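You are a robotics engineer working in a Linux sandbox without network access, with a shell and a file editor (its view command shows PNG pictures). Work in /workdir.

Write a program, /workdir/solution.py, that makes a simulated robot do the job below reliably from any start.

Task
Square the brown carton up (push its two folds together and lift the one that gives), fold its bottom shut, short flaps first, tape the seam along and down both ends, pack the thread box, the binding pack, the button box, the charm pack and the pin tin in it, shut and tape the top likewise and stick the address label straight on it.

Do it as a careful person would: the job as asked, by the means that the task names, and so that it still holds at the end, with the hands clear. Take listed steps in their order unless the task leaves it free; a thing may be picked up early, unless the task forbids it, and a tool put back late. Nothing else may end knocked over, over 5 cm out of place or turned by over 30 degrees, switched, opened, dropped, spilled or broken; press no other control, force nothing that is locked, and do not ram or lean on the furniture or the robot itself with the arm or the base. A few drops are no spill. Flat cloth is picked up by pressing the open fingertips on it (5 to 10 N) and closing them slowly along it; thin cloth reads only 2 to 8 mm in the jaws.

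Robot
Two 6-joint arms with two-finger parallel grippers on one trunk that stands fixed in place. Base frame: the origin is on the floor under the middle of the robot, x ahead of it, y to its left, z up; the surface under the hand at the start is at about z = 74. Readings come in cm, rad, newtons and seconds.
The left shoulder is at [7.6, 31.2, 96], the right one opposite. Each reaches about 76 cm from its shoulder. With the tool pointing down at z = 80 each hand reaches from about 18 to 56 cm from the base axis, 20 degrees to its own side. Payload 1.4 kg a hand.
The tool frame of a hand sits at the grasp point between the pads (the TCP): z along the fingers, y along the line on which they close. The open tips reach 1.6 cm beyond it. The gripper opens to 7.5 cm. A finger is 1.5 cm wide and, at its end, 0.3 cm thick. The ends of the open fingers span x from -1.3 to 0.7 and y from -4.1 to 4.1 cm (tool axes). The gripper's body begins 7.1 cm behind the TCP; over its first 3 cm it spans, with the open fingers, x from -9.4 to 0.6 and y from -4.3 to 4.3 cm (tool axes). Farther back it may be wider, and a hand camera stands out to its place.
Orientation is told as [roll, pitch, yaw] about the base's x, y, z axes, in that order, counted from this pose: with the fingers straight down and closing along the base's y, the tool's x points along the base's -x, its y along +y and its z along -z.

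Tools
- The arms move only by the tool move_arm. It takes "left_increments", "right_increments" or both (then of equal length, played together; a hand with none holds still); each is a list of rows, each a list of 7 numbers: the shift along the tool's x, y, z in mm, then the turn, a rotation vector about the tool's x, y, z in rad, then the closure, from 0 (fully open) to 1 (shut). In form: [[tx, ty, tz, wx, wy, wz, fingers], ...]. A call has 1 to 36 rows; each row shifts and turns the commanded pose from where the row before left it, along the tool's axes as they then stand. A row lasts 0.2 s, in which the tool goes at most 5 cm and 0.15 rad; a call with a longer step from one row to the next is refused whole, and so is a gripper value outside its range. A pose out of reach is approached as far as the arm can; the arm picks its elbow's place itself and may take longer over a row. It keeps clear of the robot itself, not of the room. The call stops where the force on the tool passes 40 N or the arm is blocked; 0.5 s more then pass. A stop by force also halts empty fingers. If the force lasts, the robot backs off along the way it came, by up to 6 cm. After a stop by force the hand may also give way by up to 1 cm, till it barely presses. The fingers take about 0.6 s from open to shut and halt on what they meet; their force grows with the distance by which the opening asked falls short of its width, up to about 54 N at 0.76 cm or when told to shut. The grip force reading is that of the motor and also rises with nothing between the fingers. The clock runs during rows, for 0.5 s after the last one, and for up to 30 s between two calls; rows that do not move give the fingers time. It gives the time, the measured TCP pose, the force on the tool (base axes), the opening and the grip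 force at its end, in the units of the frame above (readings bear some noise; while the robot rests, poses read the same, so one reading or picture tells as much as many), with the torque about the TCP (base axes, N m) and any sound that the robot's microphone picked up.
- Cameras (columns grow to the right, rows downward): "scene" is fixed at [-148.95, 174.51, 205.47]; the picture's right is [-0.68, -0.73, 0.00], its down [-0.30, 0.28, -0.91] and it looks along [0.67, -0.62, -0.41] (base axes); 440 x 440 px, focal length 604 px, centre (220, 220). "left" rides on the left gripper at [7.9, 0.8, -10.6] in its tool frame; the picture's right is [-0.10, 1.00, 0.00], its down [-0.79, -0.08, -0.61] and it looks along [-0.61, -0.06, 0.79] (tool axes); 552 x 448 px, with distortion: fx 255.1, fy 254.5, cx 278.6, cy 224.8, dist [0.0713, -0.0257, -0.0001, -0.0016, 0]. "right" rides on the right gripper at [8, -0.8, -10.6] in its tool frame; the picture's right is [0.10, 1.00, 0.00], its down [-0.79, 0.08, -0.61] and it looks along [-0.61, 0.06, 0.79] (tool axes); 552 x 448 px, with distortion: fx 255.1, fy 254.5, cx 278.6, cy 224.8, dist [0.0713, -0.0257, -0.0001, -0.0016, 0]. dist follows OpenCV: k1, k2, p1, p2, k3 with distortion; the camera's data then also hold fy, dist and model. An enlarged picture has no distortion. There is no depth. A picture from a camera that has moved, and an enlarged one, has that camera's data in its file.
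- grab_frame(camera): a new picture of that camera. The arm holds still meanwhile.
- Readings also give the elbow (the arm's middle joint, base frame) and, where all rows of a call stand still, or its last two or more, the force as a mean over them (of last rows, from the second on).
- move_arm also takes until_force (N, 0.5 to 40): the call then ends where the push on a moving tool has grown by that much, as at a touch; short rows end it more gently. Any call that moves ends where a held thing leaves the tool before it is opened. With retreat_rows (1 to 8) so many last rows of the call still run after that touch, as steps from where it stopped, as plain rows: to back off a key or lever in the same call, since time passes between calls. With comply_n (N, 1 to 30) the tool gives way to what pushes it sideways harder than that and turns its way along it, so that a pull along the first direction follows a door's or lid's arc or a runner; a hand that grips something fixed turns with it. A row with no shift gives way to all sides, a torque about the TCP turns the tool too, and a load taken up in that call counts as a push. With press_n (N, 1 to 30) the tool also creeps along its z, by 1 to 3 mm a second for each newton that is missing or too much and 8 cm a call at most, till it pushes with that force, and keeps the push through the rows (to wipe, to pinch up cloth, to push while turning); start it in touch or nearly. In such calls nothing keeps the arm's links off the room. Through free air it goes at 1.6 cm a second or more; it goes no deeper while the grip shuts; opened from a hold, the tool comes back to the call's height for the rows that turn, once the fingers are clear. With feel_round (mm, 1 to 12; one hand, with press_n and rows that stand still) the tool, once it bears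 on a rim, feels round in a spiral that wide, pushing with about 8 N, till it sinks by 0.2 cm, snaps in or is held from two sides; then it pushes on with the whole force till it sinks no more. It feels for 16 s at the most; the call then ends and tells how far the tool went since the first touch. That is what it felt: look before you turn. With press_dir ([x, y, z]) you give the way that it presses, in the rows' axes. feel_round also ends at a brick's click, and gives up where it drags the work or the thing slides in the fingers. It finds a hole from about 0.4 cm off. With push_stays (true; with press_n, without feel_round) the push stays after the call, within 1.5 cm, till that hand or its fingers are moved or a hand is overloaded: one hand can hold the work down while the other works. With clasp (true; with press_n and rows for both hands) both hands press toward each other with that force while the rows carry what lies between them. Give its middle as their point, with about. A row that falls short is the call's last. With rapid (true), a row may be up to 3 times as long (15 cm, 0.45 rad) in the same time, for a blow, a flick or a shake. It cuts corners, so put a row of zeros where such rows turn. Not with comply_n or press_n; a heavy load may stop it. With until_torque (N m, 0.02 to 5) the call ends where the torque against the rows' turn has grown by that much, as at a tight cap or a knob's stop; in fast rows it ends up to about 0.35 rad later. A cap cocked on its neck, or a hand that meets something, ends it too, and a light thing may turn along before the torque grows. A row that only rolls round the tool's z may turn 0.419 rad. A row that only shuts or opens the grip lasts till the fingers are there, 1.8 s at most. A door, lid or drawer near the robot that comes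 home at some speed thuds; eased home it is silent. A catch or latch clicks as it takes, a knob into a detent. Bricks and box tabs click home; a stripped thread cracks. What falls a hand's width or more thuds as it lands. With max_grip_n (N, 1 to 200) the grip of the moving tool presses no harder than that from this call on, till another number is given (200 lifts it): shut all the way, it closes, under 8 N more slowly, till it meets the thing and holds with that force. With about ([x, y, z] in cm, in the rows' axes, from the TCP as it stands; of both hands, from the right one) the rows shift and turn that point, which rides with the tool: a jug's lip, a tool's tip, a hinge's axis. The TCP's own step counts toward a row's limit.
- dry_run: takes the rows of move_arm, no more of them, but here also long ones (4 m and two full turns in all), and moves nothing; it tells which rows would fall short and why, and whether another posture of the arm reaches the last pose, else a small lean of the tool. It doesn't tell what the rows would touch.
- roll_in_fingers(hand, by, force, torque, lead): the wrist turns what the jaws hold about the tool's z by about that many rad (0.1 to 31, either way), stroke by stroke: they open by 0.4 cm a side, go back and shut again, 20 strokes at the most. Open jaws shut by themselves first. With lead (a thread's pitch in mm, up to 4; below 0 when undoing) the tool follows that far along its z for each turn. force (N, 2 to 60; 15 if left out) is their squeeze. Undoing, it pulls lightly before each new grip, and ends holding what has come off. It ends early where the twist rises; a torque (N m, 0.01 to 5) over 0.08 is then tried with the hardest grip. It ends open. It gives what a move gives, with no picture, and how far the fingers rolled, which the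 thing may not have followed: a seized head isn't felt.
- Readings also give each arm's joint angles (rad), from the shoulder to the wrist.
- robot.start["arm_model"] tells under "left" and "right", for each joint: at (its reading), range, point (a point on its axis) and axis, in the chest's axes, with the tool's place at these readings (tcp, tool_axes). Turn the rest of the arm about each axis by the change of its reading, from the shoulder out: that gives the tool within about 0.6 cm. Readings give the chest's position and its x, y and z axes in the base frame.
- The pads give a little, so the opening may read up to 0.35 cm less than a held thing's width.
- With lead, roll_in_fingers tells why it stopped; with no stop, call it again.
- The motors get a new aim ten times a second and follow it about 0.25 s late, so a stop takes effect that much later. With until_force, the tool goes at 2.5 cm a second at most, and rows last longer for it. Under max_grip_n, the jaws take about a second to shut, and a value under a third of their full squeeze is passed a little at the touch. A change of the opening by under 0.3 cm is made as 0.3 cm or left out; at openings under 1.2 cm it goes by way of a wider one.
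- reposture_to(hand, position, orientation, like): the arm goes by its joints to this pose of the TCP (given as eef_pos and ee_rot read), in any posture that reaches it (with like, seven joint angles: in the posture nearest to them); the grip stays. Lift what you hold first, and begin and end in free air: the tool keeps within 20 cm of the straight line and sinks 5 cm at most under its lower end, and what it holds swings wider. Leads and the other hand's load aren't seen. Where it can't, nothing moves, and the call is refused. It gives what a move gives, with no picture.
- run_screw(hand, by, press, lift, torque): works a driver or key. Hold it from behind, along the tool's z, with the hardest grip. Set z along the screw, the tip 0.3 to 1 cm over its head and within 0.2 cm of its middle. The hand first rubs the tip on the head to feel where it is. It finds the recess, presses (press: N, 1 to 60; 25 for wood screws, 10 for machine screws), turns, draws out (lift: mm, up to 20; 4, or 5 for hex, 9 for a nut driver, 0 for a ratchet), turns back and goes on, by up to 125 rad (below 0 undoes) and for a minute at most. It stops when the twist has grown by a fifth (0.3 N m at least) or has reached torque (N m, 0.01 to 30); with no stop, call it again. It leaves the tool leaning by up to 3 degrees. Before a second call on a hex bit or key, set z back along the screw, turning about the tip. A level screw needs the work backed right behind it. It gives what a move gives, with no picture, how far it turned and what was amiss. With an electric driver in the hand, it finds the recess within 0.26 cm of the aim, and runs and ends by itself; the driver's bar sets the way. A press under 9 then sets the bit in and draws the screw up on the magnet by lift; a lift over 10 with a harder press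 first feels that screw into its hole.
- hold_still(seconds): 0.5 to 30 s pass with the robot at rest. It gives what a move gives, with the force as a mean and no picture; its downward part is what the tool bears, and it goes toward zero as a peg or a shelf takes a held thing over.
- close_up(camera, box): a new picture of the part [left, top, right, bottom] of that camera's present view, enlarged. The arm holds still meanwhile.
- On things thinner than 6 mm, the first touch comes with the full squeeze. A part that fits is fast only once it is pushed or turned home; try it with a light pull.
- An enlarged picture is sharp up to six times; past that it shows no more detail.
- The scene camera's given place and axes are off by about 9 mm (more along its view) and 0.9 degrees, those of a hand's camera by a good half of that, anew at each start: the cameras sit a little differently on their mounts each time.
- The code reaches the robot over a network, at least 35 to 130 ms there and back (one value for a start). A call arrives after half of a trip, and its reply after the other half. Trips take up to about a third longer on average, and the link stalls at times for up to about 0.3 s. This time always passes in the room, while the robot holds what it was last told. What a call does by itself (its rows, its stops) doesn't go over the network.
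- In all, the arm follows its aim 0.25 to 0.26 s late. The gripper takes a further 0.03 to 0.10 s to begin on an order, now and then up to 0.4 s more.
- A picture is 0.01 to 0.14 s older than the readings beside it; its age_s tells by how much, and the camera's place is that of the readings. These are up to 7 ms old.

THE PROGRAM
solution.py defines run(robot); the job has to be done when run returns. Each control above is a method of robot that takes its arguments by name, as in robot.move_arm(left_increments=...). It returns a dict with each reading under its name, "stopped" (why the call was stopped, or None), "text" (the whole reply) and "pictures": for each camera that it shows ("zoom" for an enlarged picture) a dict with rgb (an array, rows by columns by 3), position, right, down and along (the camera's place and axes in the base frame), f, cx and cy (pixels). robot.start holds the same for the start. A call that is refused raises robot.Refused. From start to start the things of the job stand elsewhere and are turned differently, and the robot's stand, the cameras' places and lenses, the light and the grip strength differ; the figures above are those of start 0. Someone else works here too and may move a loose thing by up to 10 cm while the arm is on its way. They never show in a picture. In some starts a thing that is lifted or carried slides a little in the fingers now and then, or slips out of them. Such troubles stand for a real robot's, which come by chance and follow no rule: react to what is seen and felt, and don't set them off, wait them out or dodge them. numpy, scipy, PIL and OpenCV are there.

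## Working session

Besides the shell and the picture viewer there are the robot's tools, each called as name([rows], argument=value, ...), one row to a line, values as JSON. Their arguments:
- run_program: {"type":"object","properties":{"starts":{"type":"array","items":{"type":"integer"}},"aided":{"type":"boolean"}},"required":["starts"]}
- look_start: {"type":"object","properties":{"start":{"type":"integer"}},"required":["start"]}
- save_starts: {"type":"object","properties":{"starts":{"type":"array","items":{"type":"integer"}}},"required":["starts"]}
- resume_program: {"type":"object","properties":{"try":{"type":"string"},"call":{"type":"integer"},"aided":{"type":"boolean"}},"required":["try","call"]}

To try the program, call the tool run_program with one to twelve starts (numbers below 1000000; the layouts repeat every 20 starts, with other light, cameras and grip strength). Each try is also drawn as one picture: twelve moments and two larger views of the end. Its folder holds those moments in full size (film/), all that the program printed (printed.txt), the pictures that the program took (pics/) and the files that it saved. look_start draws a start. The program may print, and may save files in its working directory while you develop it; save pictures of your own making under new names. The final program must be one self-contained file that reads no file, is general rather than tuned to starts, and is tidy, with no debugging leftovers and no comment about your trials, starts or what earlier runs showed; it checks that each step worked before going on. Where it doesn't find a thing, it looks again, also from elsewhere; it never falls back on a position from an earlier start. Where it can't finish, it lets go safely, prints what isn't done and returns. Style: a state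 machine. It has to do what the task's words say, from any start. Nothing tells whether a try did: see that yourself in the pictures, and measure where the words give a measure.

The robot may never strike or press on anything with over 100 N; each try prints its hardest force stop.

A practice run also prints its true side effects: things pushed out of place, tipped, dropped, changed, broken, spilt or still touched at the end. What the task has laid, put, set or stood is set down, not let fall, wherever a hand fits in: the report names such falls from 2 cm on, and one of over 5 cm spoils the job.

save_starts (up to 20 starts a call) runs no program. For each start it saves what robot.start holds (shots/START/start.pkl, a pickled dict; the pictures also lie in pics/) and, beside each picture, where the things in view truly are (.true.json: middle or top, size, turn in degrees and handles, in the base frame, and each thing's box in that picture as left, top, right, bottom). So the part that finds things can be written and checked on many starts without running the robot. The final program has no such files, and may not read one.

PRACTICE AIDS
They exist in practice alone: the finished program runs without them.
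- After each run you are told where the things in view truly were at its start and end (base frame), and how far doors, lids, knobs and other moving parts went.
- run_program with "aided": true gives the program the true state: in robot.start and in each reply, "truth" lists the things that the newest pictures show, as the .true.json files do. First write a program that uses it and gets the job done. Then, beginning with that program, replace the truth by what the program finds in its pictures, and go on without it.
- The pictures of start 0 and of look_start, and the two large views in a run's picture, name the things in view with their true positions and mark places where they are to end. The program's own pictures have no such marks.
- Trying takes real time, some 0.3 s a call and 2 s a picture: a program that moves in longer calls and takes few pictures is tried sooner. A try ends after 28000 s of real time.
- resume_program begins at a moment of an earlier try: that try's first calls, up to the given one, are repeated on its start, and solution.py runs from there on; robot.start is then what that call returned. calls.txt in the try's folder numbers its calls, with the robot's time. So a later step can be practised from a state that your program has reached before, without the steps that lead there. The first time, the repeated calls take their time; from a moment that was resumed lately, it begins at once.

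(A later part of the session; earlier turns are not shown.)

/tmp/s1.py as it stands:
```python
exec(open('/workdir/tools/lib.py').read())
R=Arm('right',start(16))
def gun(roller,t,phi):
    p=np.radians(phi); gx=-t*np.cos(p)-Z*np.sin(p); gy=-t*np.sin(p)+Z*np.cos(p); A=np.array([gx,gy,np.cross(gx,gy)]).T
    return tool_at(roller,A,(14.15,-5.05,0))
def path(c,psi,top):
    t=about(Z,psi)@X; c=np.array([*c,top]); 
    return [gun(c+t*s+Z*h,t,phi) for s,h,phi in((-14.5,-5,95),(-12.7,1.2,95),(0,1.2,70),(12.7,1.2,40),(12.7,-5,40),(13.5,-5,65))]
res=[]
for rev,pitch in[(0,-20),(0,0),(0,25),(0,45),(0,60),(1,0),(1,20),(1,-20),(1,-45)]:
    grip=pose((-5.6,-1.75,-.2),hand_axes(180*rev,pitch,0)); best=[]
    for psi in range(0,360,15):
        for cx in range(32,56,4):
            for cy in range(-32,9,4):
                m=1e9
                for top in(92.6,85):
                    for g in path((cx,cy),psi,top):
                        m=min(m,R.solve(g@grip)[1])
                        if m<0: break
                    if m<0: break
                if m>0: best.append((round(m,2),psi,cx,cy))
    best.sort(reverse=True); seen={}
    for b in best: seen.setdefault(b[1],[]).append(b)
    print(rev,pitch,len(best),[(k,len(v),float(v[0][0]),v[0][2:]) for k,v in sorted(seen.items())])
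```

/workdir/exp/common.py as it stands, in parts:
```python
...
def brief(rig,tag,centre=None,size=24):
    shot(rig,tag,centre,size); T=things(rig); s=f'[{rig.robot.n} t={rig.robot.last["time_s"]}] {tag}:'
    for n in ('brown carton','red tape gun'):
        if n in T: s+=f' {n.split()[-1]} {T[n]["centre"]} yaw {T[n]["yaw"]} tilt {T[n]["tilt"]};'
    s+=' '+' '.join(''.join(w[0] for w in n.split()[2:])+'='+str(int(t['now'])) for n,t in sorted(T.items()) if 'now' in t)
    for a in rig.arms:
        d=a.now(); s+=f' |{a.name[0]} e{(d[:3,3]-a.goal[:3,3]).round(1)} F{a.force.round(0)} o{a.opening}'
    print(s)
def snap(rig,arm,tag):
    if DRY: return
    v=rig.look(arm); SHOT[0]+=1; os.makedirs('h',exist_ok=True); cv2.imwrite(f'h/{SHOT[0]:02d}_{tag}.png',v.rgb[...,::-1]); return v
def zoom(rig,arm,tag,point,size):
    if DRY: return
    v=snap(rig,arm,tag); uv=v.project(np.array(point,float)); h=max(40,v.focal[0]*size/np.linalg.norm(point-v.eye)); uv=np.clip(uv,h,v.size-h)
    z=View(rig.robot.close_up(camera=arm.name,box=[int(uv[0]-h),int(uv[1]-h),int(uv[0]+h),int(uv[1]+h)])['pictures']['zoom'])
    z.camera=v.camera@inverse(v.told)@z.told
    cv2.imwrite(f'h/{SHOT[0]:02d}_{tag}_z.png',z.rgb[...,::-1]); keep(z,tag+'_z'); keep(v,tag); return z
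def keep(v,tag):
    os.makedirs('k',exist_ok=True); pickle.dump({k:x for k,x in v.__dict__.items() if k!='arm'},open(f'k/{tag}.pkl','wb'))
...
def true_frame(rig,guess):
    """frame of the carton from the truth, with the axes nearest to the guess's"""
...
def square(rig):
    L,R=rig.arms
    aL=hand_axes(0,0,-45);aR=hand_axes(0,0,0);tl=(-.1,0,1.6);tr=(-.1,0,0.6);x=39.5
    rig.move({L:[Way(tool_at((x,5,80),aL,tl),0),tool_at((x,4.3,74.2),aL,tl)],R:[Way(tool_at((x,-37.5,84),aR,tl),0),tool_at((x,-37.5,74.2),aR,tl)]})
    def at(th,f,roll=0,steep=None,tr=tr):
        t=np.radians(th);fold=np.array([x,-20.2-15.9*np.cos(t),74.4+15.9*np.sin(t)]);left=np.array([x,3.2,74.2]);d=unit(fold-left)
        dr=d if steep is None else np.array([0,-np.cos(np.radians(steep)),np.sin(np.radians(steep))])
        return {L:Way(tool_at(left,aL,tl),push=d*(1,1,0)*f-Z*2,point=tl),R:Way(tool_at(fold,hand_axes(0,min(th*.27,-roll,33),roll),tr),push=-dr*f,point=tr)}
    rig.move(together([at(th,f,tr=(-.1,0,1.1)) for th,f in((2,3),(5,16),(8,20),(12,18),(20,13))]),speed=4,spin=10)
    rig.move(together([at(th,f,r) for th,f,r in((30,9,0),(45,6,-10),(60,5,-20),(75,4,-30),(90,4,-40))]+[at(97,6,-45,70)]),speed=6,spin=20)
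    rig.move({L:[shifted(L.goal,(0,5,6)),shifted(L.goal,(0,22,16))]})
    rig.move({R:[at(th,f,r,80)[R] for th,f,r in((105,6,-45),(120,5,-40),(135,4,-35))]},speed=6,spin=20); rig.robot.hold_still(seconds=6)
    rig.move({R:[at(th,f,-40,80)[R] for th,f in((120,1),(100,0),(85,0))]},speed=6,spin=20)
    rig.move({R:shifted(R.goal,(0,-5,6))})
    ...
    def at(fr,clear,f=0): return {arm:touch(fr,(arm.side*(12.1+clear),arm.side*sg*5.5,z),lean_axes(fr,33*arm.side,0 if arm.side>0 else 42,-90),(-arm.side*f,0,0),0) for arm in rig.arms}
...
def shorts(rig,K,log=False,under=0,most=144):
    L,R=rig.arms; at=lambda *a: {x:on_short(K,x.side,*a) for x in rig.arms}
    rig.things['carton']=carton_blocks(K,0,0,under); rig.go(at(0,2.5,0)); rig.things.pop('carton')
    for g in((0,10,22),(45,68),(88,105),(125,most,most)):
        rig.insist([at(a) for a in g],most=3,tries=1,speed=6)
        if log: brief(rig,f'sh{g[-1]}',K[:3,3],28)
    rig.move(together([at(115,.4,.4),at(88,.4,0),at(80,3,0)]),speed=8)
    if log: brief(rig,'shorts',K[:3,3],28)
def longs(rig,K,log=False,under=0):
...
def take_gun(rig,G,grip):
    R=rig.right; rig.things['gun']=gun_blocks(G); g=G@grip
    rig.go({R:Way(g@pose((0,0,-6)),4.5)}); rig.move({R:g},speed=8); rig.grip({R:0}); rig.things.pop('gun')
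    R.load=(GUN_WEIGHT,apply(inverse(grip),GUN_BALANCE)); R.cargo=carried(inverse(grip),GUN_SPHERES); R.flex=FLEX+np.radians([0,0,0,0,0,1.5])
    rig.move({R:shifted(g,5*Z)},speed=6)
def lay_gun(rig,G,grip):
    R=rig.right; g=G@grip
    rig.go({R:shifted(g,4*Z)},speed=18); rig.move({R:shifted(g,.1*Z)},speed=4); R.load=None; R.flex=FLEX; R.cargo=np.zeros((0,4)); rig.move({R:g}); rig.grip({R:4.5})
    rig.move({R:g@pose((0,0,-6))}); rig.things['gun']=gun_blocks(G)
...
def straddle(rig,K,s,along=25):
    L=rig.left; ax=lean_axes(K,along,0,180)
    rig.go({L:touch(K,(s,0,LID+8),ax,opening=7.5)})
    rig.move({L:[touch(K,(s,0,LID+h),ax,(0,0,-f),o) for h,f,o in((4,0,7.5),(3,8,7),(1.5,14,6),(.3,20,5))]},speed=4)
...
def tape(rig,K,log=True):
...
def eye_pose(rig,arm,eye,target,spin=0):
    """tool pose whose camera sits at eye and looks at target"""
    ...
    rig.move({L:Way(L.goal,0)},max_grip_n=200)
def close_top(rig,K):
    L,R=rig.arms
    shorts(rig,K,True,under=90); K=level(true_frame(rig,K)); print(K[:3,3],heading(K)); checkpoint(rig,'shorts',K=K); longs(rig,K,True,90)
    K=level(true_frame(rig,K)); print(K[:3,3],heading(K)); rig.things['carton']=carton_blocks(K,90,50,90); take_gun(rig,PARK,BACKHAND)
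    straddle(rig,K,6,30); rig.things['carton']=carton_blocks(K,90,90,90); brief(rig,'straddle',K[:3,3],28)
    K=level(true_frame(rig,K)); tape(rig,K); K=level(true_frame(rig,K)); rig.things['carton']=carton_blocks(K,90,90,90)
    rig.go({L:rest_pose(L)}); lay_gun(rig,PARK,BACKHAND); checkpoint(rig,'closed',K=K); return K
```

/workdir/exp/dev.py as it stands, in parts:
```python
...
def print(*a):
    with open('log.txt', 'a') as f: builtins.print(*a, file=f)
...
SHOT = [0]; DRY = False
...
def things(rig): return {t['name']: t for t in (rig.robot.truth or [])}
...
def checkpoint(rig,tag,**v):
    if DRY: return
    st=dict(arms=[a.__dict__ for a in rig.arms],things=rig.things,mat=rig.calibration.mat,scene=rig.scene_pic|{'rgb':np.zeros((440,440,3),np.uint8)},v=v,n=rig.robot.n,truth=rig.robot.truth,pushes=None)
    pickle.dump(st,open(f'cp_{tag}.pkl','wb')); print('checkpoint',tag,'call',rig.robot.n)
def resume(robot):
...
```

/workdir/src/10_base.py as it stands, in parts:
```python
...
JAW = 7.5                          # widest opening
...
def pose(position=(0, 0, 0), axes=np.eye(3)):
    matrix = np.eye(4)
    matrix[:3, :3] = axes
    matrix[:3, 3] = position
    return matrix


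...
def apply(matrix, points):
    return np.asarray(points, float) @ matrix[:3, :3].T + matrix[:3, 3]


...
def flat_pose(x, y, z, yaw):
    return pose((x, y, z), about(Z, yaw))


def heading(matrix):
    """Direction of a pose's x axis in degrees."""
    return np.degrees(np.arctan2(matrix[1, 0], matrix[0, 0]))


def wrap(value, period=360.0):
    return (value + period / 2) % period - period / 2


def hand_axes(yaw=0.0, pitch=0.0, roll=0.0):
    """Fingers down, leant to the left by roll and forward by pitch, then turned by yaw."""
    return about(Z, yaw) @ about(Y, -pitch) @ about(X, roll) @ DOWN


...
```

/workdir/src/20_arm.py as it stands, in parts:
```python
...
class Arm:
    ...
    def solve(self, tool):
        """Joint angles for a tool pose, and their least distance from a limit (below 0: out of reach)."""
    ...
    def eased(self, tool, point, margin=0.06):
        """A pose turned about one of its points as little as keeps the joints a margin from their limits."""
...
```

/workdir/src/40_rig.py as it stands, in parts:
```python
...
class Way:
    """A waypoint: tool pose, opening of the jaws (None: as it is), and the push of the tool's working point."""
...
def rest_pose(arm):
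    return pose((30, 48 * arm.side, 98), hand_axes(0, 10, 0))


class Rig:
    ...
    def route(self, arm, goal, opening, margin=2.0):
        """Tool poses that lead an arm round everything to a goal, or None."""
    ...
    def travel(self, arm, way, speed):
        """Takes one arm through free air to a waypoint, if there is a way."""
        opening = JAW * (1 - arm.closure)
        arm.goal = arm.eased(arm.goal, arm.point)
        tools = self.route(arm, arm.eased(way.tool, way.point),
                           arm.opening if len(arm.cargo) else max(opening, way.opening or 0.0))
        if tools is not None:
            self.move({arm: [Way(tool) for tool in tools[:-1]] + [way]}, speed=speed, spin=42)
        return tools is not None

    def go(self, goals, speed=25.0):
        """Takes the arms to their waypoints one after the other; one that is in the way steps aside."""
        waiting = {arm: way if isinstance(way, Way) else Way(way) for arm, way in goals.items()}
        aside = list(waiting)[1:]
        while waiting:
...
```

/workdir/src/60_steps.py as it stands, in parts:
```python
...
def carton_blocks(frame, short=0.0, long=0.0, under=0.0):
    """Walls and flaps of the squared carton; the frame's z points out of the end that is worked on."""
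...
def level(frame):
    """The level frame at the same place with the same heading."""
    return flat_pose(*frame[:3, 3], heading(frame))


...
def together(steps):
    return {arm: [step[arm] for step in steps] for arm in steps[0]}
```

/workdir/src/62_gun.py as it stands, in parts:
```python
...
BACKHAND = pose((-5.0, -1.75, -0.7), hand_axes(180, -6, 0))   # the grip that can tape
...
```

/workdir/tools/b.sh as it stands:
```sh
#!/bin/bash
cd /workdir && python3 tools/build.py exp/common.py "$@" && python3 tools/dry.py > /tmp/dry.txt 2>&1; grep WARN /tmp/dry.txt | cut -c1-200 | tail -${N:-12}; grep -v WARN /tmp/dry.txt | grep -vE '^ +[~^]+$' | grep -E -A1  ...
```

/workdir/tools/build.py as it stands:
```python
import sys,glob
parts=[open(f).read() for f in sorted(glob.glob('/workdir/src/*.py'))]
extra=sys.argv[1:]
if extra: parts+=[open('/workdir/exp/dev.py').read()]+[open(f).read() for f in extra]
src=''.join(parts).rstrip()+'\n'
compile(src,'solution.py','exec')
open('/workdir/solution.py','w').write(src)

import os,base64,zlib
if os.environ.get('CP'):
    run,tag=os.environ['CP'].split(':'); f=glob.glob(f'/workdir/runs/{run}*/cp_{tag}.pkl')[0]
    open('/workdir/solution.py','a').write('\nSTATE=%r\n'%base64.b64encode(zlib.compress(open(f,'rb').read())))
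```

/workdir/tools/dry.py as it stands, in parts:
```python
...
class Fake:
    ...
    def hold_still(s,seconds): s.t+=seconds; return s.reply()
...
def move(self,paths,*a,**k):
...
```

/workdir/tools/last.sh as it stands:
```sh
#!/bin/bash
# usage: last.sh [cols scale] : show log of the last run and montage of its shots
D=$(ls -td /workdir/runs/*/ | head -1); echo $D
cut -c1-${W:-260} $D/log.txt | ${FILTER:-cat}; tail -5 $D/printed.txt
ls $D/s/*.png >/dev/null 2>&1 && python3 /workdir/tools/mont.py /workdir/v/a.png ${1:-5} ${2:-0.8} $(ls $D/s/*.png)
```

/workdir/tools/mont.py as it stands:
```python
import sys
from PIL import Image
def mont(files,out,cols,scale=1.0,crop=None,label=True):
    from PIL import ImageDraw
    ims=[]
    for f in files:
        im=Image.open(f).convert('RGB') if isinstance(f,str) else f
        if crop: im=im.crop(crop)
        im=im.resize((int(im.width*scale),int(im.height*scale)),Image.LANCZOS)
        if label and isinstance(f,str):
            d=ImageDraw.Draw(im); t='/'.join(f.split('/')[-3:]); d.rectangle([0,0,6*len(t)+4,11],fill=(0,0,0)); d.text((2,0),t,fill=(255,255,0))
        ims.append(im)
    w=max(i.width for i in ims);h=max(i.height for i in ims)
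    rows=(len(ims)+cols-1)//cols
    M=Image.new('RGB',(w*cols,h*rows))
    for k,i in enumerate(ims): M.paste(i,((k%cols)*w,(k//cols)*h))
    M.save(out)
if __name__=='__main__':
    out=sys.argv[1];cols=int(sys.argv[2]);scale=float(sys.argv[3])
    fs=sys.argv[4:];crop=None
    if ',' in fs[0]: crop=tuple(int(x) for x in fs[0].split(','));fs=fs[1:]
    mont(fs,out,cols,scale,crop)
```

View /workdir/v/a.png

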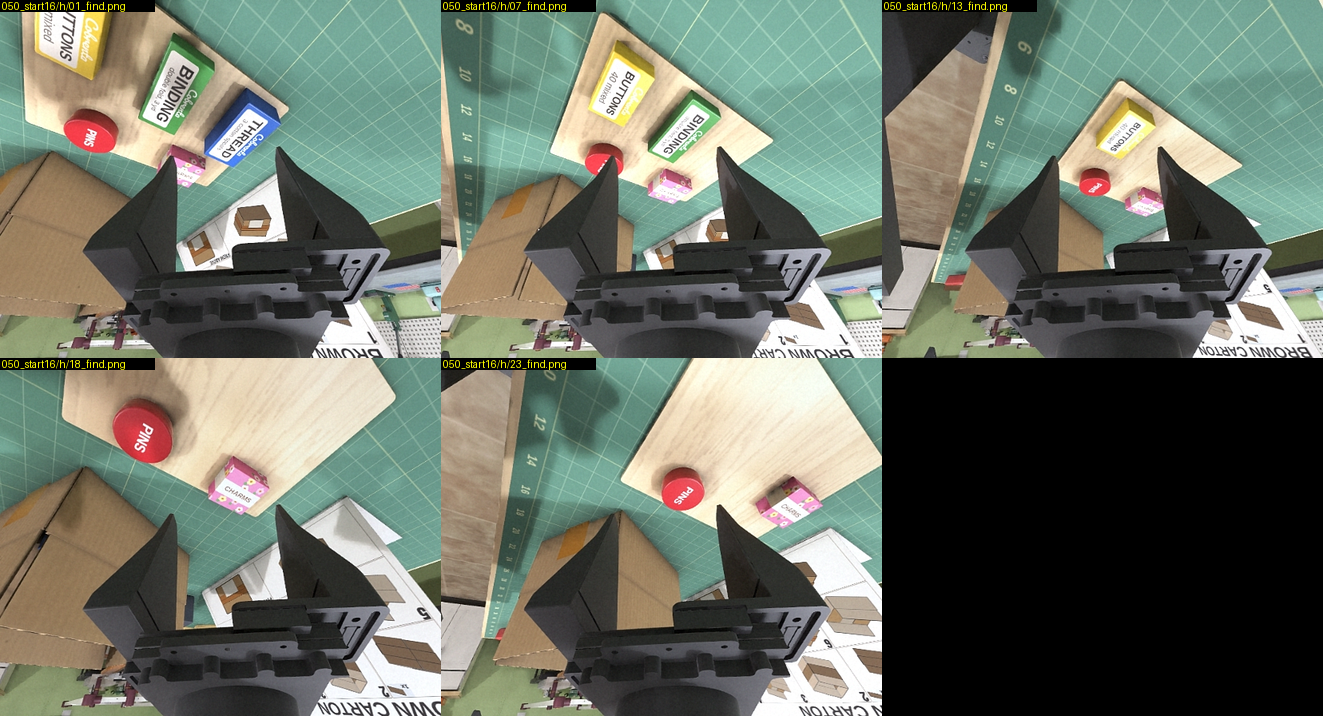

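```bash
cd /workdir; python3 - <<'E'
s=open('exp/common.py').read()
s=s.replace("    rig.move(together([at(115,.4,.4),at(88,.4,0),at(80,3,0)]),speed=8)","    rig.robot.hold_still(seconds=6)\n    rig.move(together([at(115,.4,.4),at(88,.4,0),at(80,3,0)]),speed=8)")
open('exp/common.py','w').write(s)
E
cat > exp/e28.py <<'E'
def run(robot):
    rig,v=resume(robot); L,R=rig.arms; K=v['K']
    K=close_top(rig,K)
    rig.go({L:Way(eye_pose(rig,L,apply(K,(24,-5,20)),apply(K,(11,0,2))),0)}); zoom(rig,L,'near',apply(K,(12,0,2)),9); rig.go({L:rest_pose(L)})
    rig.go({R:Way(eye_pose(rig,R,apply(K,(-20,10,20)),apply(K,(-11,0,2))),0)}); zoom(rig,R,'far',apply(K,(-12,0,2)),9)
E
CP=050:packed N=30 tools/b.sh exp/e28.py | grep -v items;  grep 'no way' /tmp/dry/log.txt
```

```text
WARN [('take_gun', 978), ('grip', 706)] {'right gun': -1.2}
WARN [('tape', 1033), ('run_roller', 1015)] {'right plate': 0.6}
dry ok, t=221
```

resume_program(try="050_start16", call=276, aided=true)

```text
start 16: the program crashed; ended at 575 s after 19 calls; force stops 0; side effects: none; picture: runs/051_start16/film.png
truly, at the start (base frame, cm): brown carton middle [39.5, -8.5, 74.2], turned -90.0 degrees; thread box middle [56.0, 25.0, 76.1], turned -90.0 degrees; brown carton inside top [35.0, -8.5, 82.3], turned -90.0 degrees; binding pack middle [47.0, 25.0, 75.6], turned -90.0 degrees; button box middle [38.0, 26.0, 75.9], turned -90.0 degrees; charm pack middle [53.0, 14.3, 75.8], turned -90.0 degrees; pin tin middle [41.0, 14.5, 75.7], turned -90.0 degrees; address label middle [59.9, -31.0, 81.5], turned -90.0 degrees; brown carton front bottom flap middle [30.4, -8.5, 74.2], turned to 0.0 degrees (shut 90.0, open 0.0); brown carton left bottom flap middle [30.8, -5.0,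 74.8], turned to 0.0 degrees (shut 90.0, open 0.0); brown carton left wall middle [39.5, -5.0, 74.8], turned to 2.0 degrees (shut 90.0, open 0.0); brown carton back bottom flap middle [30.4, -24.5, 75.1], turned to 0.0 degrees (shut 90.0, open 0.0); order board middle [47.0, 20.5, 74.3], turned -90.0 degrees; brown carton back wall middle [39.5, -24.5, 75.1], turned to 178.0 degrees (shut 90.0, open 0.0); brown carton right bottom flap middle [30.8, -28.0, 74.5], turned to -0.0 degrees (shut 90.0, open 0.0); brown carton right wall middle [39.5, -28.0, 74.5], turned to 2.0 degrees (shut 90.0, open 0.0)
truly, at the end (base frame, cm): brown carton middle [45.8, -0.1, 79.2], turned -29.0 degrees; address label middle [59.9, -31.0, 81.5], turned -90.0 degrees; brown carton left top flap middle [35.3, -3.6, 84.4], turned to 83.2 degrees (shut 90.0, open 0.0); brown carton right top flap middle [48.6, -11.1, 84.2], turned to 86.3 degrees (shut 90.0, open 0.0); brown carton back top flap middle [38.2, -14.5, 88.4], turned to 1.1 degrees (shut 90.0, open 0.0); brown carton left wall middle [31.7, -1.7, 79.2], turned to 88.6 degrees (shut 90.0, open 0.0); brown carton right wall middle [52.2, -13.0, 79.2], turned to 88.6 degrees (shut 90.0, open 0.0); brown carton back wall middle [38.1, -14.6, 79.2], turned to 91.4 degrees (shut 90.0, open 0.0); brown carton front top flap middle [45.8, -0.1, 88.4], turned to -0.6 degrees (shut 90.0, open 0.0); brown carton right bottom flap middle [48.6, -11.1, 74.5], turned to 89.7 degrees (shut 90.0, open 0.0); brown carton back bottom flap middle [40.1, -11.0, 74.2], turned to 90.0 degrees (shut 90.0, open 0.0); label feeder middle [62.5, -31.0, 77.7], turned -90.0 degrees; order board middle [47.2, 20.5, 74.3], turned -90.0 degrees; carton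 leaflet middle [78.0, 0.0, 87.3], turned -90.0 degrees; red tape gun middle [37.9, -54.9, 76.9], turned 40.0 degrees; small design board middle [42.5, -21.0, 45.8], turned -90.0 degrees
truly, parts that move: brown carton front bottom flap turns from 90 (shut) to 0 (open) degrees: 0 at the start, 0 to 0 on the way, 0 at the end; brown carton left bottom flap turns from 90 (shut) to 0 (open) degrees: 0 at the start, 0 to 0 on the way, 0 at the end; brown carton left wall turns from 90 (shut) to 0 (open) degrees: 2 at the start, 2 to 88.6 on the way, 88.6 at the end; brown carton back bottom flap turns from 90 (shut) to 0 (open) degrees: 0 at the start, 0 to 90.1 on the way, 90 at the end; brown carton back wall turns from 90 (shut) to 0 (open) degrees: 178 at the start, 91.4 to 178 on the way, 91.4 at the end; brown carton right bottom flap turns from 90 (shut) to 0 (open) degrees: -0 at the start, -0 to 89.9 on the way, 89.7 at the end; brown carton right wall turns from 90 (shut) to 0 (open) degrees: 2 at the start, 2 to 88.6 on the way, 88.6 at the end; brown carton front top flap turns from 90 (shut) to 0 (open) degrees: -0.6 at the start, -0.6 to -0.6 on the way, -0.6 at the end
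Traceback (most recent call last):
  File "solution.py", line 1118, in run
    K=close_top(rig,K)
  File "solution.py", line 1111, in close_top
    shorts(rig,K,True,under=90); K=level(true_frame(rig,K)); print(K[:3,3],heading(K)); checkpoint(rig,'shorts',K=K); longs(rig,K,True,90)
                                         ~~~~~~~~~~^^^^^^^
  File "solution.py", line 884, in true_frame
    T=things(rig)['brown carton']; c=np.array(T['centre']); u=about(Z,T['yaw'])@X; best=None
      ~~~~~~~~~~~^^^^^^^^^^^^^^^^
KeyError: 'brown carton'
```

```bash
cd /workdir; W=230 FILTER="sed -e s/gun.*tilt.0;// -e /roll/d" tools/last.sh 6 0.55
```

```text
/workdir/runs/051_start16/
[282 t=556.8] sh22:  bbf=90 btf=1 bw=91 ftf=0 ltf=20 lw=88 rbf=89 rtf=19 rw=88 |l e[-0. -0. -0.] F[-4.  5.  2.] o0.0 |r e[-0.1 -0.4 -0.2] F[-1. -4. -2.] o0.0
[285 t=559.4] sh68:  bbf=90 btf=1 bw=91 ftf=0 ltf=69 lw=88 rbf=89 rtf=69 rw=88 |l e[ 0.2  0.  -0.1] F[-3.  4.  3.] o0.0 |r e[-0.1 -0.  -0.3] F[ 0. -1.  5.] o0.0
[288 t=561.9] sh105:  bbf=90 btf=1 bw=91 ftf=0 ltf=111 lw=88 rbf=89 rtf=104 rw=88 |l e[ 0.3  0.4 -0.3] F[ 4. -4.  3.] o0.0 |r e[-0.3  0.5 -0.4] F[-6.  0.  2.] o0.0
[292 t=565.3] sh144:  bbf=90 btf=1 bw=91 ftf=0 ltf=138 lw=88 rbf=89 rtf=143 rw=88 |l e[0.7 0.2 0.1] F[ 8. -1.  5.] o0.0 |r e[ 0.4 -0.2  0.3] F[-0.  5.  3.] o0.0
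[295 t=574.9] shorts:  bbf=90 btf=1 bw=91 ftf=0 ltf=83 lw=88 rbf=89 rtf=86 rw=88 |l e[-0.1 -0.1 -0.5] F[-0.  2. -1.] o0.0 |r e[-0.  -0.  -0.4] F[-6. -1. -2.] o0.0
                                         ~~~~~~~~~~^^^^^^^
  File "solution.py", line 884, in true_frame
    T=things(rig)['brown carton']; c=np.array(T['centre']); u=about(Z,T['yaw'])@X; best=None
      ~~~~~~~~~~~^^^^^^^^^^^^^^^^
KeyError: 'brown carton'
```

```bash
cd /workdir; python3 - <<'E'
s=open('exp/common.py').read()
s=s.replace("""    T=things(rig)['brown carton']; c=""","""    if 'brown carton' not in things(rig):
        a,b=(np.array(things(rig)['brown carton %s wall'%w]['centre']) for w in('left','right')); h=np.degrees(np.arctan2(*(a-b)[1::-1])); return flat_pose(*(a+b)/2,heading(guess)+wrap(h-heading(guess),180))
    T=things(rig)['brown carton']; c=""")
open('exp/common.py','w').write(s)
E
CP=050:packed N=30 tools/b.sh exp/e28.py | grep -v items
```

```text
WARN [('take_gun', 980), ('grip', 706)] {'right gun': -1.2}
WARN [('tape', 1035), ('run_roller', 1017)] {'right plate': 0.6}
dry ok, t=221
```

resume_program(try="050_start16", call=276, aided=true)

```text
start 16: the program crashed; ended at 579 s after 20 calls; force stops 0; side effects: none; picture: runs/052_start16/film.png
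truly, at the start (base frame, cm): brown carton middle [39.5, -8.5, 74.2], turned -90.0 degrees; thread box middle [56.0, 25.0, 76.1], turned -90.0 degrees; brown carton inside top [35.0, -8.5, 82.3], turned -90.0 degrees; binding pack middle [47.0, 25.0, 75.6], turned -90.0 degrees; button box middle [38.0, 26.0, 75.9], turned -90.0 degrees; charm pack middle [53.0, 14.3, 75.8], turned -90.0 degrees; pin tin middle [41.0, 14.5, 75.7], turned -90.0 degrees; address label middle [59.9, -31.0, 81.5], turned -90.0 degrees; brown carton front bottom flap middle [30.4, -8.5, 74.2], turned to 0.0 degrees (shut 90.0, open 0.0); brown carton left bottom flap middle [30.8, -5.0, 74.8], turned to 0.0 degrees (shut 90.0, open 0.0); brown carton left wall middle [39.5, -5.0, 74.8], turned to 2.0 degrees (shut 90.0, open 0.0); brown carton back bottom flap middle [30.4, -24.5, 75.1], turned to 0.0 degrees (shut 90.0, open 0.0); order board middle [47.0, 20.5, 74.3], turned -90.0 degrees; brown carton back wall middle [39.5, -24.5, 75.1], turned to 178.0 degrees (shut 90.0, open 0.0); brown carton right bottom flap middle [30.8, -28.0, 74.5], turned to -0.0 degrees (shut 90.0, open 0.0); brown carton right wall middle [39.5, -28.0, 74.5], turned to 2.0 degrees (shut 90.0, open 0.0)
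truly, at the end (base frame, cm): brown carton middle [45.8, -0.2, 79.2], turned -29.0 degrees; button box middle [49.6, -7.3, 76.0], turned -28.0 degrees; pin tin middle [45.9, -13.3, 75.9], turned -31.0 degrees; address label middle [59.9, -31.0, 81.5], turned -90.0 degrees; brown carton right top flap middle [48.6, -11.2, 84.2], turned to 86.3 degrees (shut 90.0, open 0.0); brown carton back top flap middle [38.1, -14.5, 88.4], turned to 1.1 degrees (shut 90.0, open 0.0); brown carton right wall middle [52.1, -13.1, 79.2], turned to 88.6 degrees (shut 90.0, open 0.0); brown carton back wall middle [38.1, -14.6, 79.2], turned to 91.4 degrees (shut 90.0, open 0.0); brown carton front top flap middle [45.8, -0.1, 88.4], turned to -0.6 degrees (shut 90.0, open 0.0); brown carton right bottom flap middle [48.6, -11.2, 74.5], turned to 89.7 degrees (shut 90.0, open 0.0); brown carton left top flap middle [35.3, -3.5, 84.4], turned to 83.2 degrees (shut 90.0, open 0.0); brown carton back bottom flap middle [40.1, -11.0, 74.2], turned to 90.0 degrees (shut 90.0, open 0.0); brown carton front bottom flap middle [43.8, -3.7, 74.2], turned to 90.0 degrees (shut 90.0, open 0.0); brown carton left wall middle [31.8, -1.6, 79.2], turned to 88.6 degrees (shut 90.0, open 0.0); label feeder middle [62.5, -31.0, 77.7], turned -90.0 degrees; carton leaflet middle [78.0, 0.0, 87.3], turned -90.0 degrees
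truly, parts that move: brown carton front bottom flap turns from 90 (shut) to 0 (open) degrees: 0 at the start, 0 to 90.1 on the way, 90 at the end; brown carton left bottom flap turns from 90 (shut) to 0 (open) degrees: 0 at the start, 0 to 0 on the way, 0 at the end; brown carton left wall turns from 90 (shut) to 0 (open) degrees: 2 at the start, 2 to 88.6 on the way, 88.6 at the end; brown carton back bottom flap turns from 90 (shut) to 0 (open) degrees: 0 at the start, 0 to 90 on the way, 90 at the end; brown carton back wall turns from 90 (shut) to 0 (open) degrees: 178 at the start, 91.4 to 178 on the way, 91.4 at the end; brown carton right bottom flap turns from 90 (shut) to 0 (open) degrees: -0 at the start, -0 to 89.8 on the way, 89.7 at the end; brown carton right wall turns from 90 (shut) to 0 (open) degrees: 2 at the start, 2 to 88.6 on the way, 88.6 at the end; brown carton back top flap turns from 90 (shut) to 0 (open) degrees: 1.1 at the start, 1.1 to 1.1 on the way, 1.1 at the end
Traceback (most recent call last):
  File "solution.py", line 1120, in run
    K=close_top(rig,K)
  File "solution.py", line 1113, in close_top
    shorts(rig,K,True,under=90); K=level(true_frame(rig,K)); print(K[:3,3],heading(K)); checkpoint(rig,'shorts',K=K); longs(rig,K,True,90)
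                                                                                                                      ~~~~~^^^^^^^^^^^^^^^
  File "solution.py", line 964, in longs
    rig.go({mover:at(0,6.8,2,0),stopper:stop(2,0)}); rig.things.pop('carton')
    ~~~~~~^^^^^^^^^^^^^^^^^^^^^^^^^^^^^^^^^^^^^^^^^
  File "solution.py", line 697, in go
    done = next((arm for arm, way in waiting.items() if self.travel(arm, way, speed)), None)
  File "solution.py", line 697, in <genexpr>
    done = next((arm for arm, way in waiting.items() if self.travel(arm, way, speed)), None)
                                                        ~~~~~~~~~~~^^^^^^^^^^^^^^^^^
  File "solution.py", line 827, in travel_dev
    ok=_travel(self,arm,way,speed)
  File "solution.py", line 689, in travel
    self.move({arm: [Way(tool) for tool in tools[:-1]] + [way]}, speed=speed, spin=42)
    ~~~~~~~~~^^^^^^^^^^^^^^^^^^^^^^^^^^^^^^^^^^^^^^^^^^^^^^^^^^^^^^^^^^^^^^^^^^^^^^^^^
  File "solution.py", line 608, in move
    raise Trouble("an arm was stopped: " + (reply["stopped"] or "out of reach"))
<run_path>.Trouble: an arm was stopped: out of reach
```

```bash
cd /workdir; W=230 FILTER="sed -e s/gun.*tilt.0;// -e /roll/d" tools/last.sh 6 0.55
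```

```text
/workdir/runs/052_start16/
[282 t=556.8] sh22: carton [46.3, 0.0, 79.2] yaw -30.0 tilt 90; bbf=90 btf=1 bw=91 fbf=90 ftf=0 ltf=21 lw=88 rbf=89 rtf=18 rw=88 |l e[ 0.1 -0.1  0. ] F[-5.  4.  2.] o0.0 |r e[-0.  -0.3 -0.1] F[ 6. -4.  2.] o0.0
[285 t=559.7] sh68: carton [46.3, 0.0, 79.2] yaw -30.0 tilt 90; bbf=90 btf=1 bw=91 fbf=90 ftf=0 ltf=69 lw=88 rbf=89 rtf=67 rw=88 |l e[ 0.4 -0.   0.1] F[-1.  0.  4.] o0.0 |r e[-0.1  0.1 -0.1] F[ 3. -0.  4.] o0.0
[288 t=562.3] sh105: carton [46.3, 0.0, 79.2] yaw -30.0 tilt 90; bbf=90 btf=1 bw=91 fbf=90 ftf=0 ltf=111 lw=88 rbf=89 rtf=105 rw=88 |l e[ 0.3  0.4 -0.4] F[ 3. -2.  3.] o0.0 |r e[-0.2  0.5 -0.4] F[-7. -1.  3.] o0.0
[292 t=565.7] sh144: carton [45.8, -0.1, 79.2] yaw -29.0 tilt 90; bbf=90 btf=1 bw=91 fbf=90 ftf=0 ltf=138 lw=88 rbf=89 rtf=143 rw=88 |l e[0.7 0.1 0.1] F[ 8. -2.  4.] o0.0 |r e[ 0.3 -0.2  0.3] F[-0.  5.  3.] o0.0
[295 t=575.2] shorts: carton [45.8, -0.2, 79.2] yaw -29.0 tilt 90; bbf=90 btf=1 bw=91 fbf=90 ftf=0 ltf=83 lw=88 rbf=89 rtf=86 rw=88 |l e[-0.1 -0.  -0.7] F[ 1. -1. -1.] o0.0 |r e[-0.  -0.  -0.3] F[ 2.  1. -0.] o0.0
[41.84 -7.35 79.2 ] 151.0
checkpoint shorts call 295
   ! 296 left hand out of reach, approached as far as the arm can: row 12 (row 12: the arm would meet the other arm; short by 1.0 cm and 0.017 rad)
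    self.move({arm: [Way(tool) for tool in tools[:-1]] + [way]}, speed=speed, spin=42)
    ~~~~~~~~~^^^^^^^^^^^^^^^^^^^^^^^^^^^^^^^^^^^^^^^^^^^^^^^^^^^^^^^^^^^^^^^^^^^^^^^^^
  File "solution.py", line 608, in move
    raise Trouble("an arm was stopped: " + (reply["stopped"] or "out of reach"))
<run_path>.Trouble: an arm was stopped: out of reach
```

```bash
cd /workdir; cat > /tmp/t.py <<'E'
exec(open('/workdir/exp/s1.py').read())
for z in(102,104,106,108):
  for pitch in(15,20,25,30):
    T=pose((33,7,z),hand_axes(-52,pitch,0)); U=pose((33,-24,z),hand_axes(52,pitch,0)); print(z,pitch,L.solve(T)[1].round(2),R.solve(U)[1].round(2),apply(T,(8,.8,-10.6)))
E
python3 /tmp/t.py
```

```text
102 15 0.27 0.25 [ 27.2  15.7 110.2]
102 20 0.38 0.31 [ 26.8  16.3 109.2]
102 25 0.5 0.38 [ 26.4  16.7 108.2]
102 30 0.61 0.44 [ 26.1  17.1 107.2]
104 15 0.18 0.17 [ 27.2  15.7 112.2]
104 20 0.3 0.23 [ 26.8  16.3 111.2]
104 25 0.42 0.3 [ 26.4  16.7 110.2]
104 30 0.53 0.36 [ 26.1  17.1 109.2]
106 15 0.09 0.08 [ 27.2  15.7 114.2]
106 20 0.21 0.15 [ 26.8  16.3 113.2]
106 25 0.33 0.22 [ 26.4  16.7 112.2]
106 30 0.45 0.28 [ 26.1  17.1 111.2]
108 15 -0.02 -0.0 [ 27.2  15.7 116.2]
108 20 0.12 0.07 [ 26.8  16.3 115.2]
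108 25 0.24 0.14 [ 26.4  16.7 114.2]
108 30 0.36 0.2 [ 26.1  17.1 113.2]
```

```bash
cd /workdir; python3 - <<'E'
s=open('exp/common.py').read()
a=s.index('def close_top')
s=s[:a]+'''def watch(rig,K,blocks,tag,arms=None):
    rig.things['carton']=blocks; z=106 if K[2,3]>84 else 101; arms=arms or rig.arms
    rig.go({a:Way(pose((33,-8.5+15.5*a.side,z),hand_axes(-52*a.side,25,0)),None if len(a.cargo) else 7.5) for a in arms})
    if DRY: return K
    T={}
    for a in arms: v=snap(rig,a,tag+a.name[0]); T.update(things(rig)); v.truth=things(rig); v.guess=K; keep(v,'%02d_%s%s'%(SHOT[0],tag,a.name[0]))
    rig.robot.truth=list(T.values()); K=true_frame(rig,K); print(tag,K[:3,3],heading(K),' '.join(''.join(w[0] for w in n.split()[2:])+'='+str(int(t['now'])) for n,t in sorted(T.items()) if 'now' in t)); return K
def close_top(rig,K):
    L,R=rig.arms
    K=level(watch(rig,K,carton_blocks(K,0,0,90),'packed'))
    shorts(rig,K,False,under=90); K=level(watch(rig,K,carton_blocks(K,85,0,90),'shorts')); checkpoint(rig,'shorts',K=K); longs(rig,K,True,90)
    K=level(watch(rig,K,carton_blocks(K,90,50,90),'longs')); rig.things['carton']=carton_blocks(K,90,50,90); take_gun(rig,PARK,BACKHAND)
    straddle(rig,K,6,30); rig.things['carton']=carton_blocks(K,90,90,90); brief(rig,'straddle',K[:3,3],28)
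    K=level(true_frame(rig,K)); tape(rig,K); K=level(true_frame(rig,K)); rig.things['carton']=carton_blocks(K,90,90,90)
    rig.go({L:rest_pose(L)}); lay_gun(rig,PARK,BACKHAND); K=level(watch(rig,K,carton_blocks(K,90,90,90),'closed')); checkpoint(rig,'closed',K=K); return K
'''
open('exp/common.py','w').write(s)
E
CP=050:packed N=30 tools/b.sh exp/e28.py | grep -v items;  grep 'no way' /tmp/dry/log.txt
```

```text
WARN [('take_gun', 980), ('grip', 706)] {'right gun': -1.2}
WARN [('tape', 1035), ('run_roller', 1017)] {'right plate': 0.6}
dry ok, t=219
```

resume_program(try="050_start16", call=276, aided=true)

```text
start 16: the program crashed; ended at 614 s after 37 calls; force stops 0; side effects: kit carton front top is still touched; picture: runs/053_start16/film.png
truly, at the start (base frame, cm): brown carton middle [39.5, -8.5, 74.2], turned -90.0 degrees; thread box middle [56.0, 25.0, 76.1], turned -90.0 degrees; brown carton inside top [35.0, -8.5, 82.3], turned -90.0 degrees; binding pack middle [47.0, 25.0, 75.6], turned -90.0 degrees; button box middle [38.0, 26.0, 75.9], turned -90.0 degrees; charm pack middle [53.0, 14.3, 75.8], turned -90.0 degrees; pin tin middle [41.0, 14.5, 75.7], turned -90.0 degrees; address label middle [59.9, -31.0, 81.5], turned -90.0 degrees; brown carton front bottom flap middle [30.4, -8.5, 74.2], turned to 0.0 degrees (shut 90.0, open 0.0); brown carton left bottom flap middle [30.8, -5.0, 74.8], turned to 0.0 degrees (shut 90.0, open 0.0); brown carton left wall middle [39.5, -5.0, 74.8], turned to 2.0 degrees (shut 90.0, open 0.0); brown carton back bottom flap middle [30.4, -24.5, 75.1], turned to 0.0 degrees (shut 90.0, open 0.0); order board middle [47.0, 20.5, 74.3], turned -90.0 degrees; brown carton back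 wall middle [39.5, -24.5, 75.1], turned to 178.0 degrees (shut 90.0, open 0.0); brown carton right bottom flap middle [30.8, -28.0, 74.5], turned to -0.0 degrees (shut 90.0, open 0.0); brown carton right wall middle [39.5, -28.0, 74.5], turned to 2.0 degrees (shut 90.0, open 0.0)
truly, at the end (base frame, cm): brown carton middle [54.2, -3.0, 79.3], turned -42.0 degrees; binding pack middle [50.7, -3.9, 75.6], turned -47.0 degrees; button box middle [57.6, -9.4, 76.0], turned -39.0 degrees; charm pack middle [55.2, 20.5, 75.8], turned -90.0 degrees; pin tin middle [51.2, -15.3, 75.9], turned -55.0 degrees; address label middle [59.9, -31.0, 81.5], turned -90.0 degrees; brown carton back top flap middle [43.5, -15.3, 88.4], turned to 0.0 degrees (shut 90.0, open 0.0); brown carton left wall middle [40.2, -1.3, 79.2], turned to 88.7 degrees (shut 90.0, open 0.0); brown carton back wall middle [43.5, -15.3, 79.3], turned to 91.3 degrees (shut 90.0, open 0.0); brown carton back bottom flap middle [46.2, -12.3, 74.2], turned to 89.9 degrees (shut 90.0, open 0.0); brown carton left top flap middle [40.3, -1.4, 88.0], turned to 1.2 degrees (shut 90.0, open 0.0); brown carton front top flap middle [51.9, -5.6, 86.4], turned to 59.1 degrees (shut 90.0, open 0.0); brown carton right top flap middle [57.5, -17.0, 88.0], turned to -0.0 degrees (shut 90.0, open 0.0); brown carton right bottom flap middle [54.4, -14.3, 74.6], turned to 89.7 degrees (shut 90.0, open 0.0); brown carton right wall middle [57.5, -17.0, 79.3], turned to 88.7 degrees (shut 90.0, open 0.0); label feeder middle [62.5, -31.0, 77.7], turned -90.0 degrees
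truly, parts that move: brown carton front bottom flap turns from 90 (shut) to 0 (open) degrees: 0 at the start, 0 to 90.1 on the way, 90.1 at the end; brown carton left bottom flap turns from 90 (shut) to 0 (open) degrees: 0 at the start, 0 to 89.8 on the way, 89.7 at the end; brown carton left wall turns from 90 (shut) to 0 (open) degrees: 2 at the start, 2 to 88.7 on the way, 88.7 at the end; brown carton back bottom flap turns from 90 (shut) to 0 (open) degrees: 0 at the start, 0 to 90 on the way, 89.9 at the end; brown carton back wall turns from 90 (shut) to 0 (open) degrees: 178 at the start, 91.3 to 178 on the way, 91.3 at the end; brown carton right bottom flap turns from 90 (shut) to 0 (open) degrees: -0 at the start, -0 to 89.8 on the way, 89.7 at the end; brown carton right wall turns from 90 (shut) to 0 (open) degrees: 2 at the start, 2 to 88.7 on the way, 88.7 at the end; brown carton back top flap turns from 90 (shut) to 0 (open) degrees: 1.1 at the start, -2.2 to 9.2 on the way, 0 at the end
Traceback (most recent call last):
  File "solution.py", line 1128, in run
    K=close_top(rig,K)
  File "solution.py", line 1121, in close_top
    shorts(rig,K,False,under=90); K=level(watch(rig,K,carton_blocks(K,85,0,90),'shorts')); checkpoint(rig,'shorts',K=K); longs(rig,K,True,90)
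                                                                                                                         ~~~~~^^^^^^^^^^^^^^^
  File "solution.py", line 970, in longs
    rig.insist(steps,speed=6)
    ~~~~~~~~~~^^^^^^^^^^^^^^^
  File "solution.py", line 616, in insist
    self.move({arm: Way(way.tool, way.opening, way.push + extra[arm], way.point)
    ~~~~~~~~~^^^^^^^^^^^^^^^^^^^^^^^^^^^^^^^^^^^^^^^^^^^^^^^^^^^^^^^^^^^^^^^^^^^
  File "solution.py", line 608, in move
    raise Trouble("an arm was stopped: " + (reply["stopped"] or "out of reach"))
<run_path>.Trouble: an arm was stopped: stopped in row 2 (left hand): the held thing left the tool; the commanded pose is now the measured one
```

```bash
cd /workdir; W=230 FILTER="sed -e s/gun.*tilt.0;// -e /roll/d" tools/last.sh 6 0.55
```

```text
/workdir/runs/053_start16/
packed [42.51 -7.38 79.2 ] 150.0 bbf=90 btf=1 bw=91 ftf=0 lbf=89 ltf=0 lw=88 rtf=0 rw=88
shorts [47.74 -9.48 79.2 ] 158.0 bbf=90 btf=-1 bw=91 ftf=0 lbf=89 ltf=1 lw=88 rbf=89 rtf=0 rw=88
checkpoint shorts call 298
   ! 313 stopped in row 2 (left hand): the held thing left the tool; the commanded pose is now the measured one
               for arm, way in step.items()}, **options)
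               ^^^^^^^^^^^^^^^^^^^^^^^^^^^^^^^^^^^^^^^^^
  File "solution.py", line 608, in move
    raise Trouble("an arm was stopped: " + (reply["stopped"] or "out of reach"))
<run_path>.Trouble: an arm was stopped: stopped in row 2 (left hand): the held thing left the tool; the commanded pose is now the measured one
```

```bash
cd /workdir; python3 - <<'E'
s=open('src/40_rig.py').read()
old=s[s.index("        opening = JAW * (1 - arm.closure)\n        arm.goal = arm.eased"):s.index("        return tools is not None")]
new='''        opening = JAW * (1 - arm.closure)
        arm.goal = arm.eased(arm.goal, arm.point)
        if way.opening is not None and way.opening < opening - 0.3:
            self.move({arm: Way(arm.goal, way.opening)}, rest=1)
            opening = way.opening
        tools = self.route(arm, arm.eased(way.tool, way.point), arm.opening if len(arm.cargo) else opening)
        if tools is not None:
            self.move({arm: [Way(tool) for tool in tools[:-1]] + [Way(way.tool, None, way.push, way.point)]},
                      speed=speed, spin=42)
            if way.opening is not None and way.opening > opening + 0.3:
                self.move({arm: way}, rest=1)
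'''
open('src/40_rig.py','w').write(s.replace(old,new))
E
CP=050:packed N=30 tools/b.sh exp/e28.py | grep -v items;  grep 'no way' /tmp/dry/log.txt
```

```text
WARN [('take_gun', 985), ('grip', 711)] {'right gun': -1.2}
WARN [('tape', 1040), ('run_roller', 1022)] {'right plate': 0.6}
dry ok, t=241
```

resume_program(try="050_start16", call=276, aided=true)

```text
start 16: the program ran to its end; ended at 819 s after 147 calls; force stops 0; side effects: none; picture: runs/054_start16/film.png
truly, at the start (base frame, cm): brown carton middle [39.5, -8.5, 74.2], turned -90.0 degrees; thread box middle [56.0, 25.0, 76.1], turned -90.0 degrees; brown carton inside top [35.0, -8.5, 82.3], turned -90.0 degrees; binding pack middle [47.0, 25.0, 75.6], turned -90.0 degrees; button box middle [38.0, 26.0, 75.9], turned -90.0 degrees; charm pack middle [53.0, 14.3, 75.8], turned -90.0 degrees; pin tin middle [41.0, 14.5, 75.7], turned -90.0 degrees; address label middle [59.9, -31.0, 81.5], turned -90.0 degrees; brown carton front bottom flap middle [30.4, -8.5, 74.2], turned to 0.0 degrees (shut 90.0, open 0.0); brown carton left bottom flap middle [30.8, -5.0, 74.8], turned to 0.0 degrees (shut 90.0, open 0.0); brown carton left wall middle [39.5, -5.0, 74.8], turned to 2.0 degrees (shut 90.0, open 0.0); brown carton back bottom flap middle [30.4, -24.5, 75.1], turned to 0.0 degrees (shut 90.0, open 0.0); order board middle [47.0, 20.5, 74.3], turned -90.0 degrees; brown carton back wall middle [39.5, -24.5, 75.1], turned to 178.0 degrees (shut 90.0, open 0.0); brown carton right bottom flap middle [30.8, -28.0, 74.5], turned to -0.0 degrees (shut 90.0, open 0.0); brown carton right wall middle [39.5, -28.0, 74.5], turned to 2.0 degrees (shut 90.0, open 0.0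)
truly, at the end (base frame, cm): brown carton middle [40.1, 50.6, 81.1], turned -12.0 degrees; button box middle [45.3, 40.9, 78.3], turned -8.0 degrees; charm pack middle [49.1, 42.2, 75.2], turned -83.0 degrees; pin tin middle [43.9, 36.2, 77.9], turned -18.0 degrees; address label middle [59.9, -31.0, 81.5], turned -90.0 degrees; brown carton right top flap middle [45.4, 41.0, 86.3], turned to 90.0 degrees (shut 90.0, open 0.0); brown carton right wall middle [49.9, 40.2, 82.1], turned to 89.8 degrees (shut 90.0, open 0.0); brown carton left top flap middle [30.5, 44.1, 84.5], turned to 90.0 degrees (shut 90.0, open 0.0); brown carton back top flap middle [37.1, 38.5, 85.6], turned to 90.2 degrees (shut 90.0, open 0.0); brown carton front top flap middle [38.7, 46.6, 85.9], turned to 90.3 degrees (shut 90.0, open 0.0); brown carton back wall middle [36.9, 34.6, 80.5], turned to 90.2 degrees (shut 90.0, open 0.0); brown carton right bottom flap middle [46.5, 41.1, 77.0], turned to 89.7 degrees (shut 90.0, open 0.0); brown carton left wall middle [27.1, 44.9, 79.4], turned to 89.8 degrees (shut 90.0, open 0.0); order board middle [47.2, 20.5, 74.3], turned -90.0 degrees; brown carton back bottom flap middle [38.3, 38.6, 75.6], turned to 90.0 degrees (shut 90.0, open 0.0); carton leaflet middle [78.0, 0.0, 87.3], turned -90.0 degrees
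truly, parts that move: brown carton front bottom flap turns from 90 (shut) to 0 (open) degrees: 0 at the start, 0 to 90.1 on the way, 90.1 at the end; brown carton left bottom flap turns from 90 (shut) to 0 (open) degrees: 0 at the start, 0 to 89.8 on the way, 89.7 at the end; brown carton left wall turns from 90 (shut) to 0 (open) degrees: 2 at the start, 2 to 89.8 on the way, 89.8 at the end; brown carton back bottom flap turns from 90 (shut) to 0 (open) degrees: 0 at the start, 0 to 90.1 on the way, 90 at the end; brown carton back wall turns from 90 (shut) to 0 (open) degrees: 178 at the start, 90.2 to 178 on the way, 90.2 at the end; brown carton right bottom flap turns from 90 (shut) to 0 (open) degrees: -0 at the start, -0 to 89.8 on the way, 89.7 at the end; brown carton right wall turns from 90 (shut) to 0 (open) degrees: 2 at the start, 2 to 89.8 on the way, 89.8 at the end; brown carton back top flap turns from 90 (shut) to 0 (open) degrees: 1.1 at the start, 1.1 to 90.3 on the way, 90.2 at the end
```

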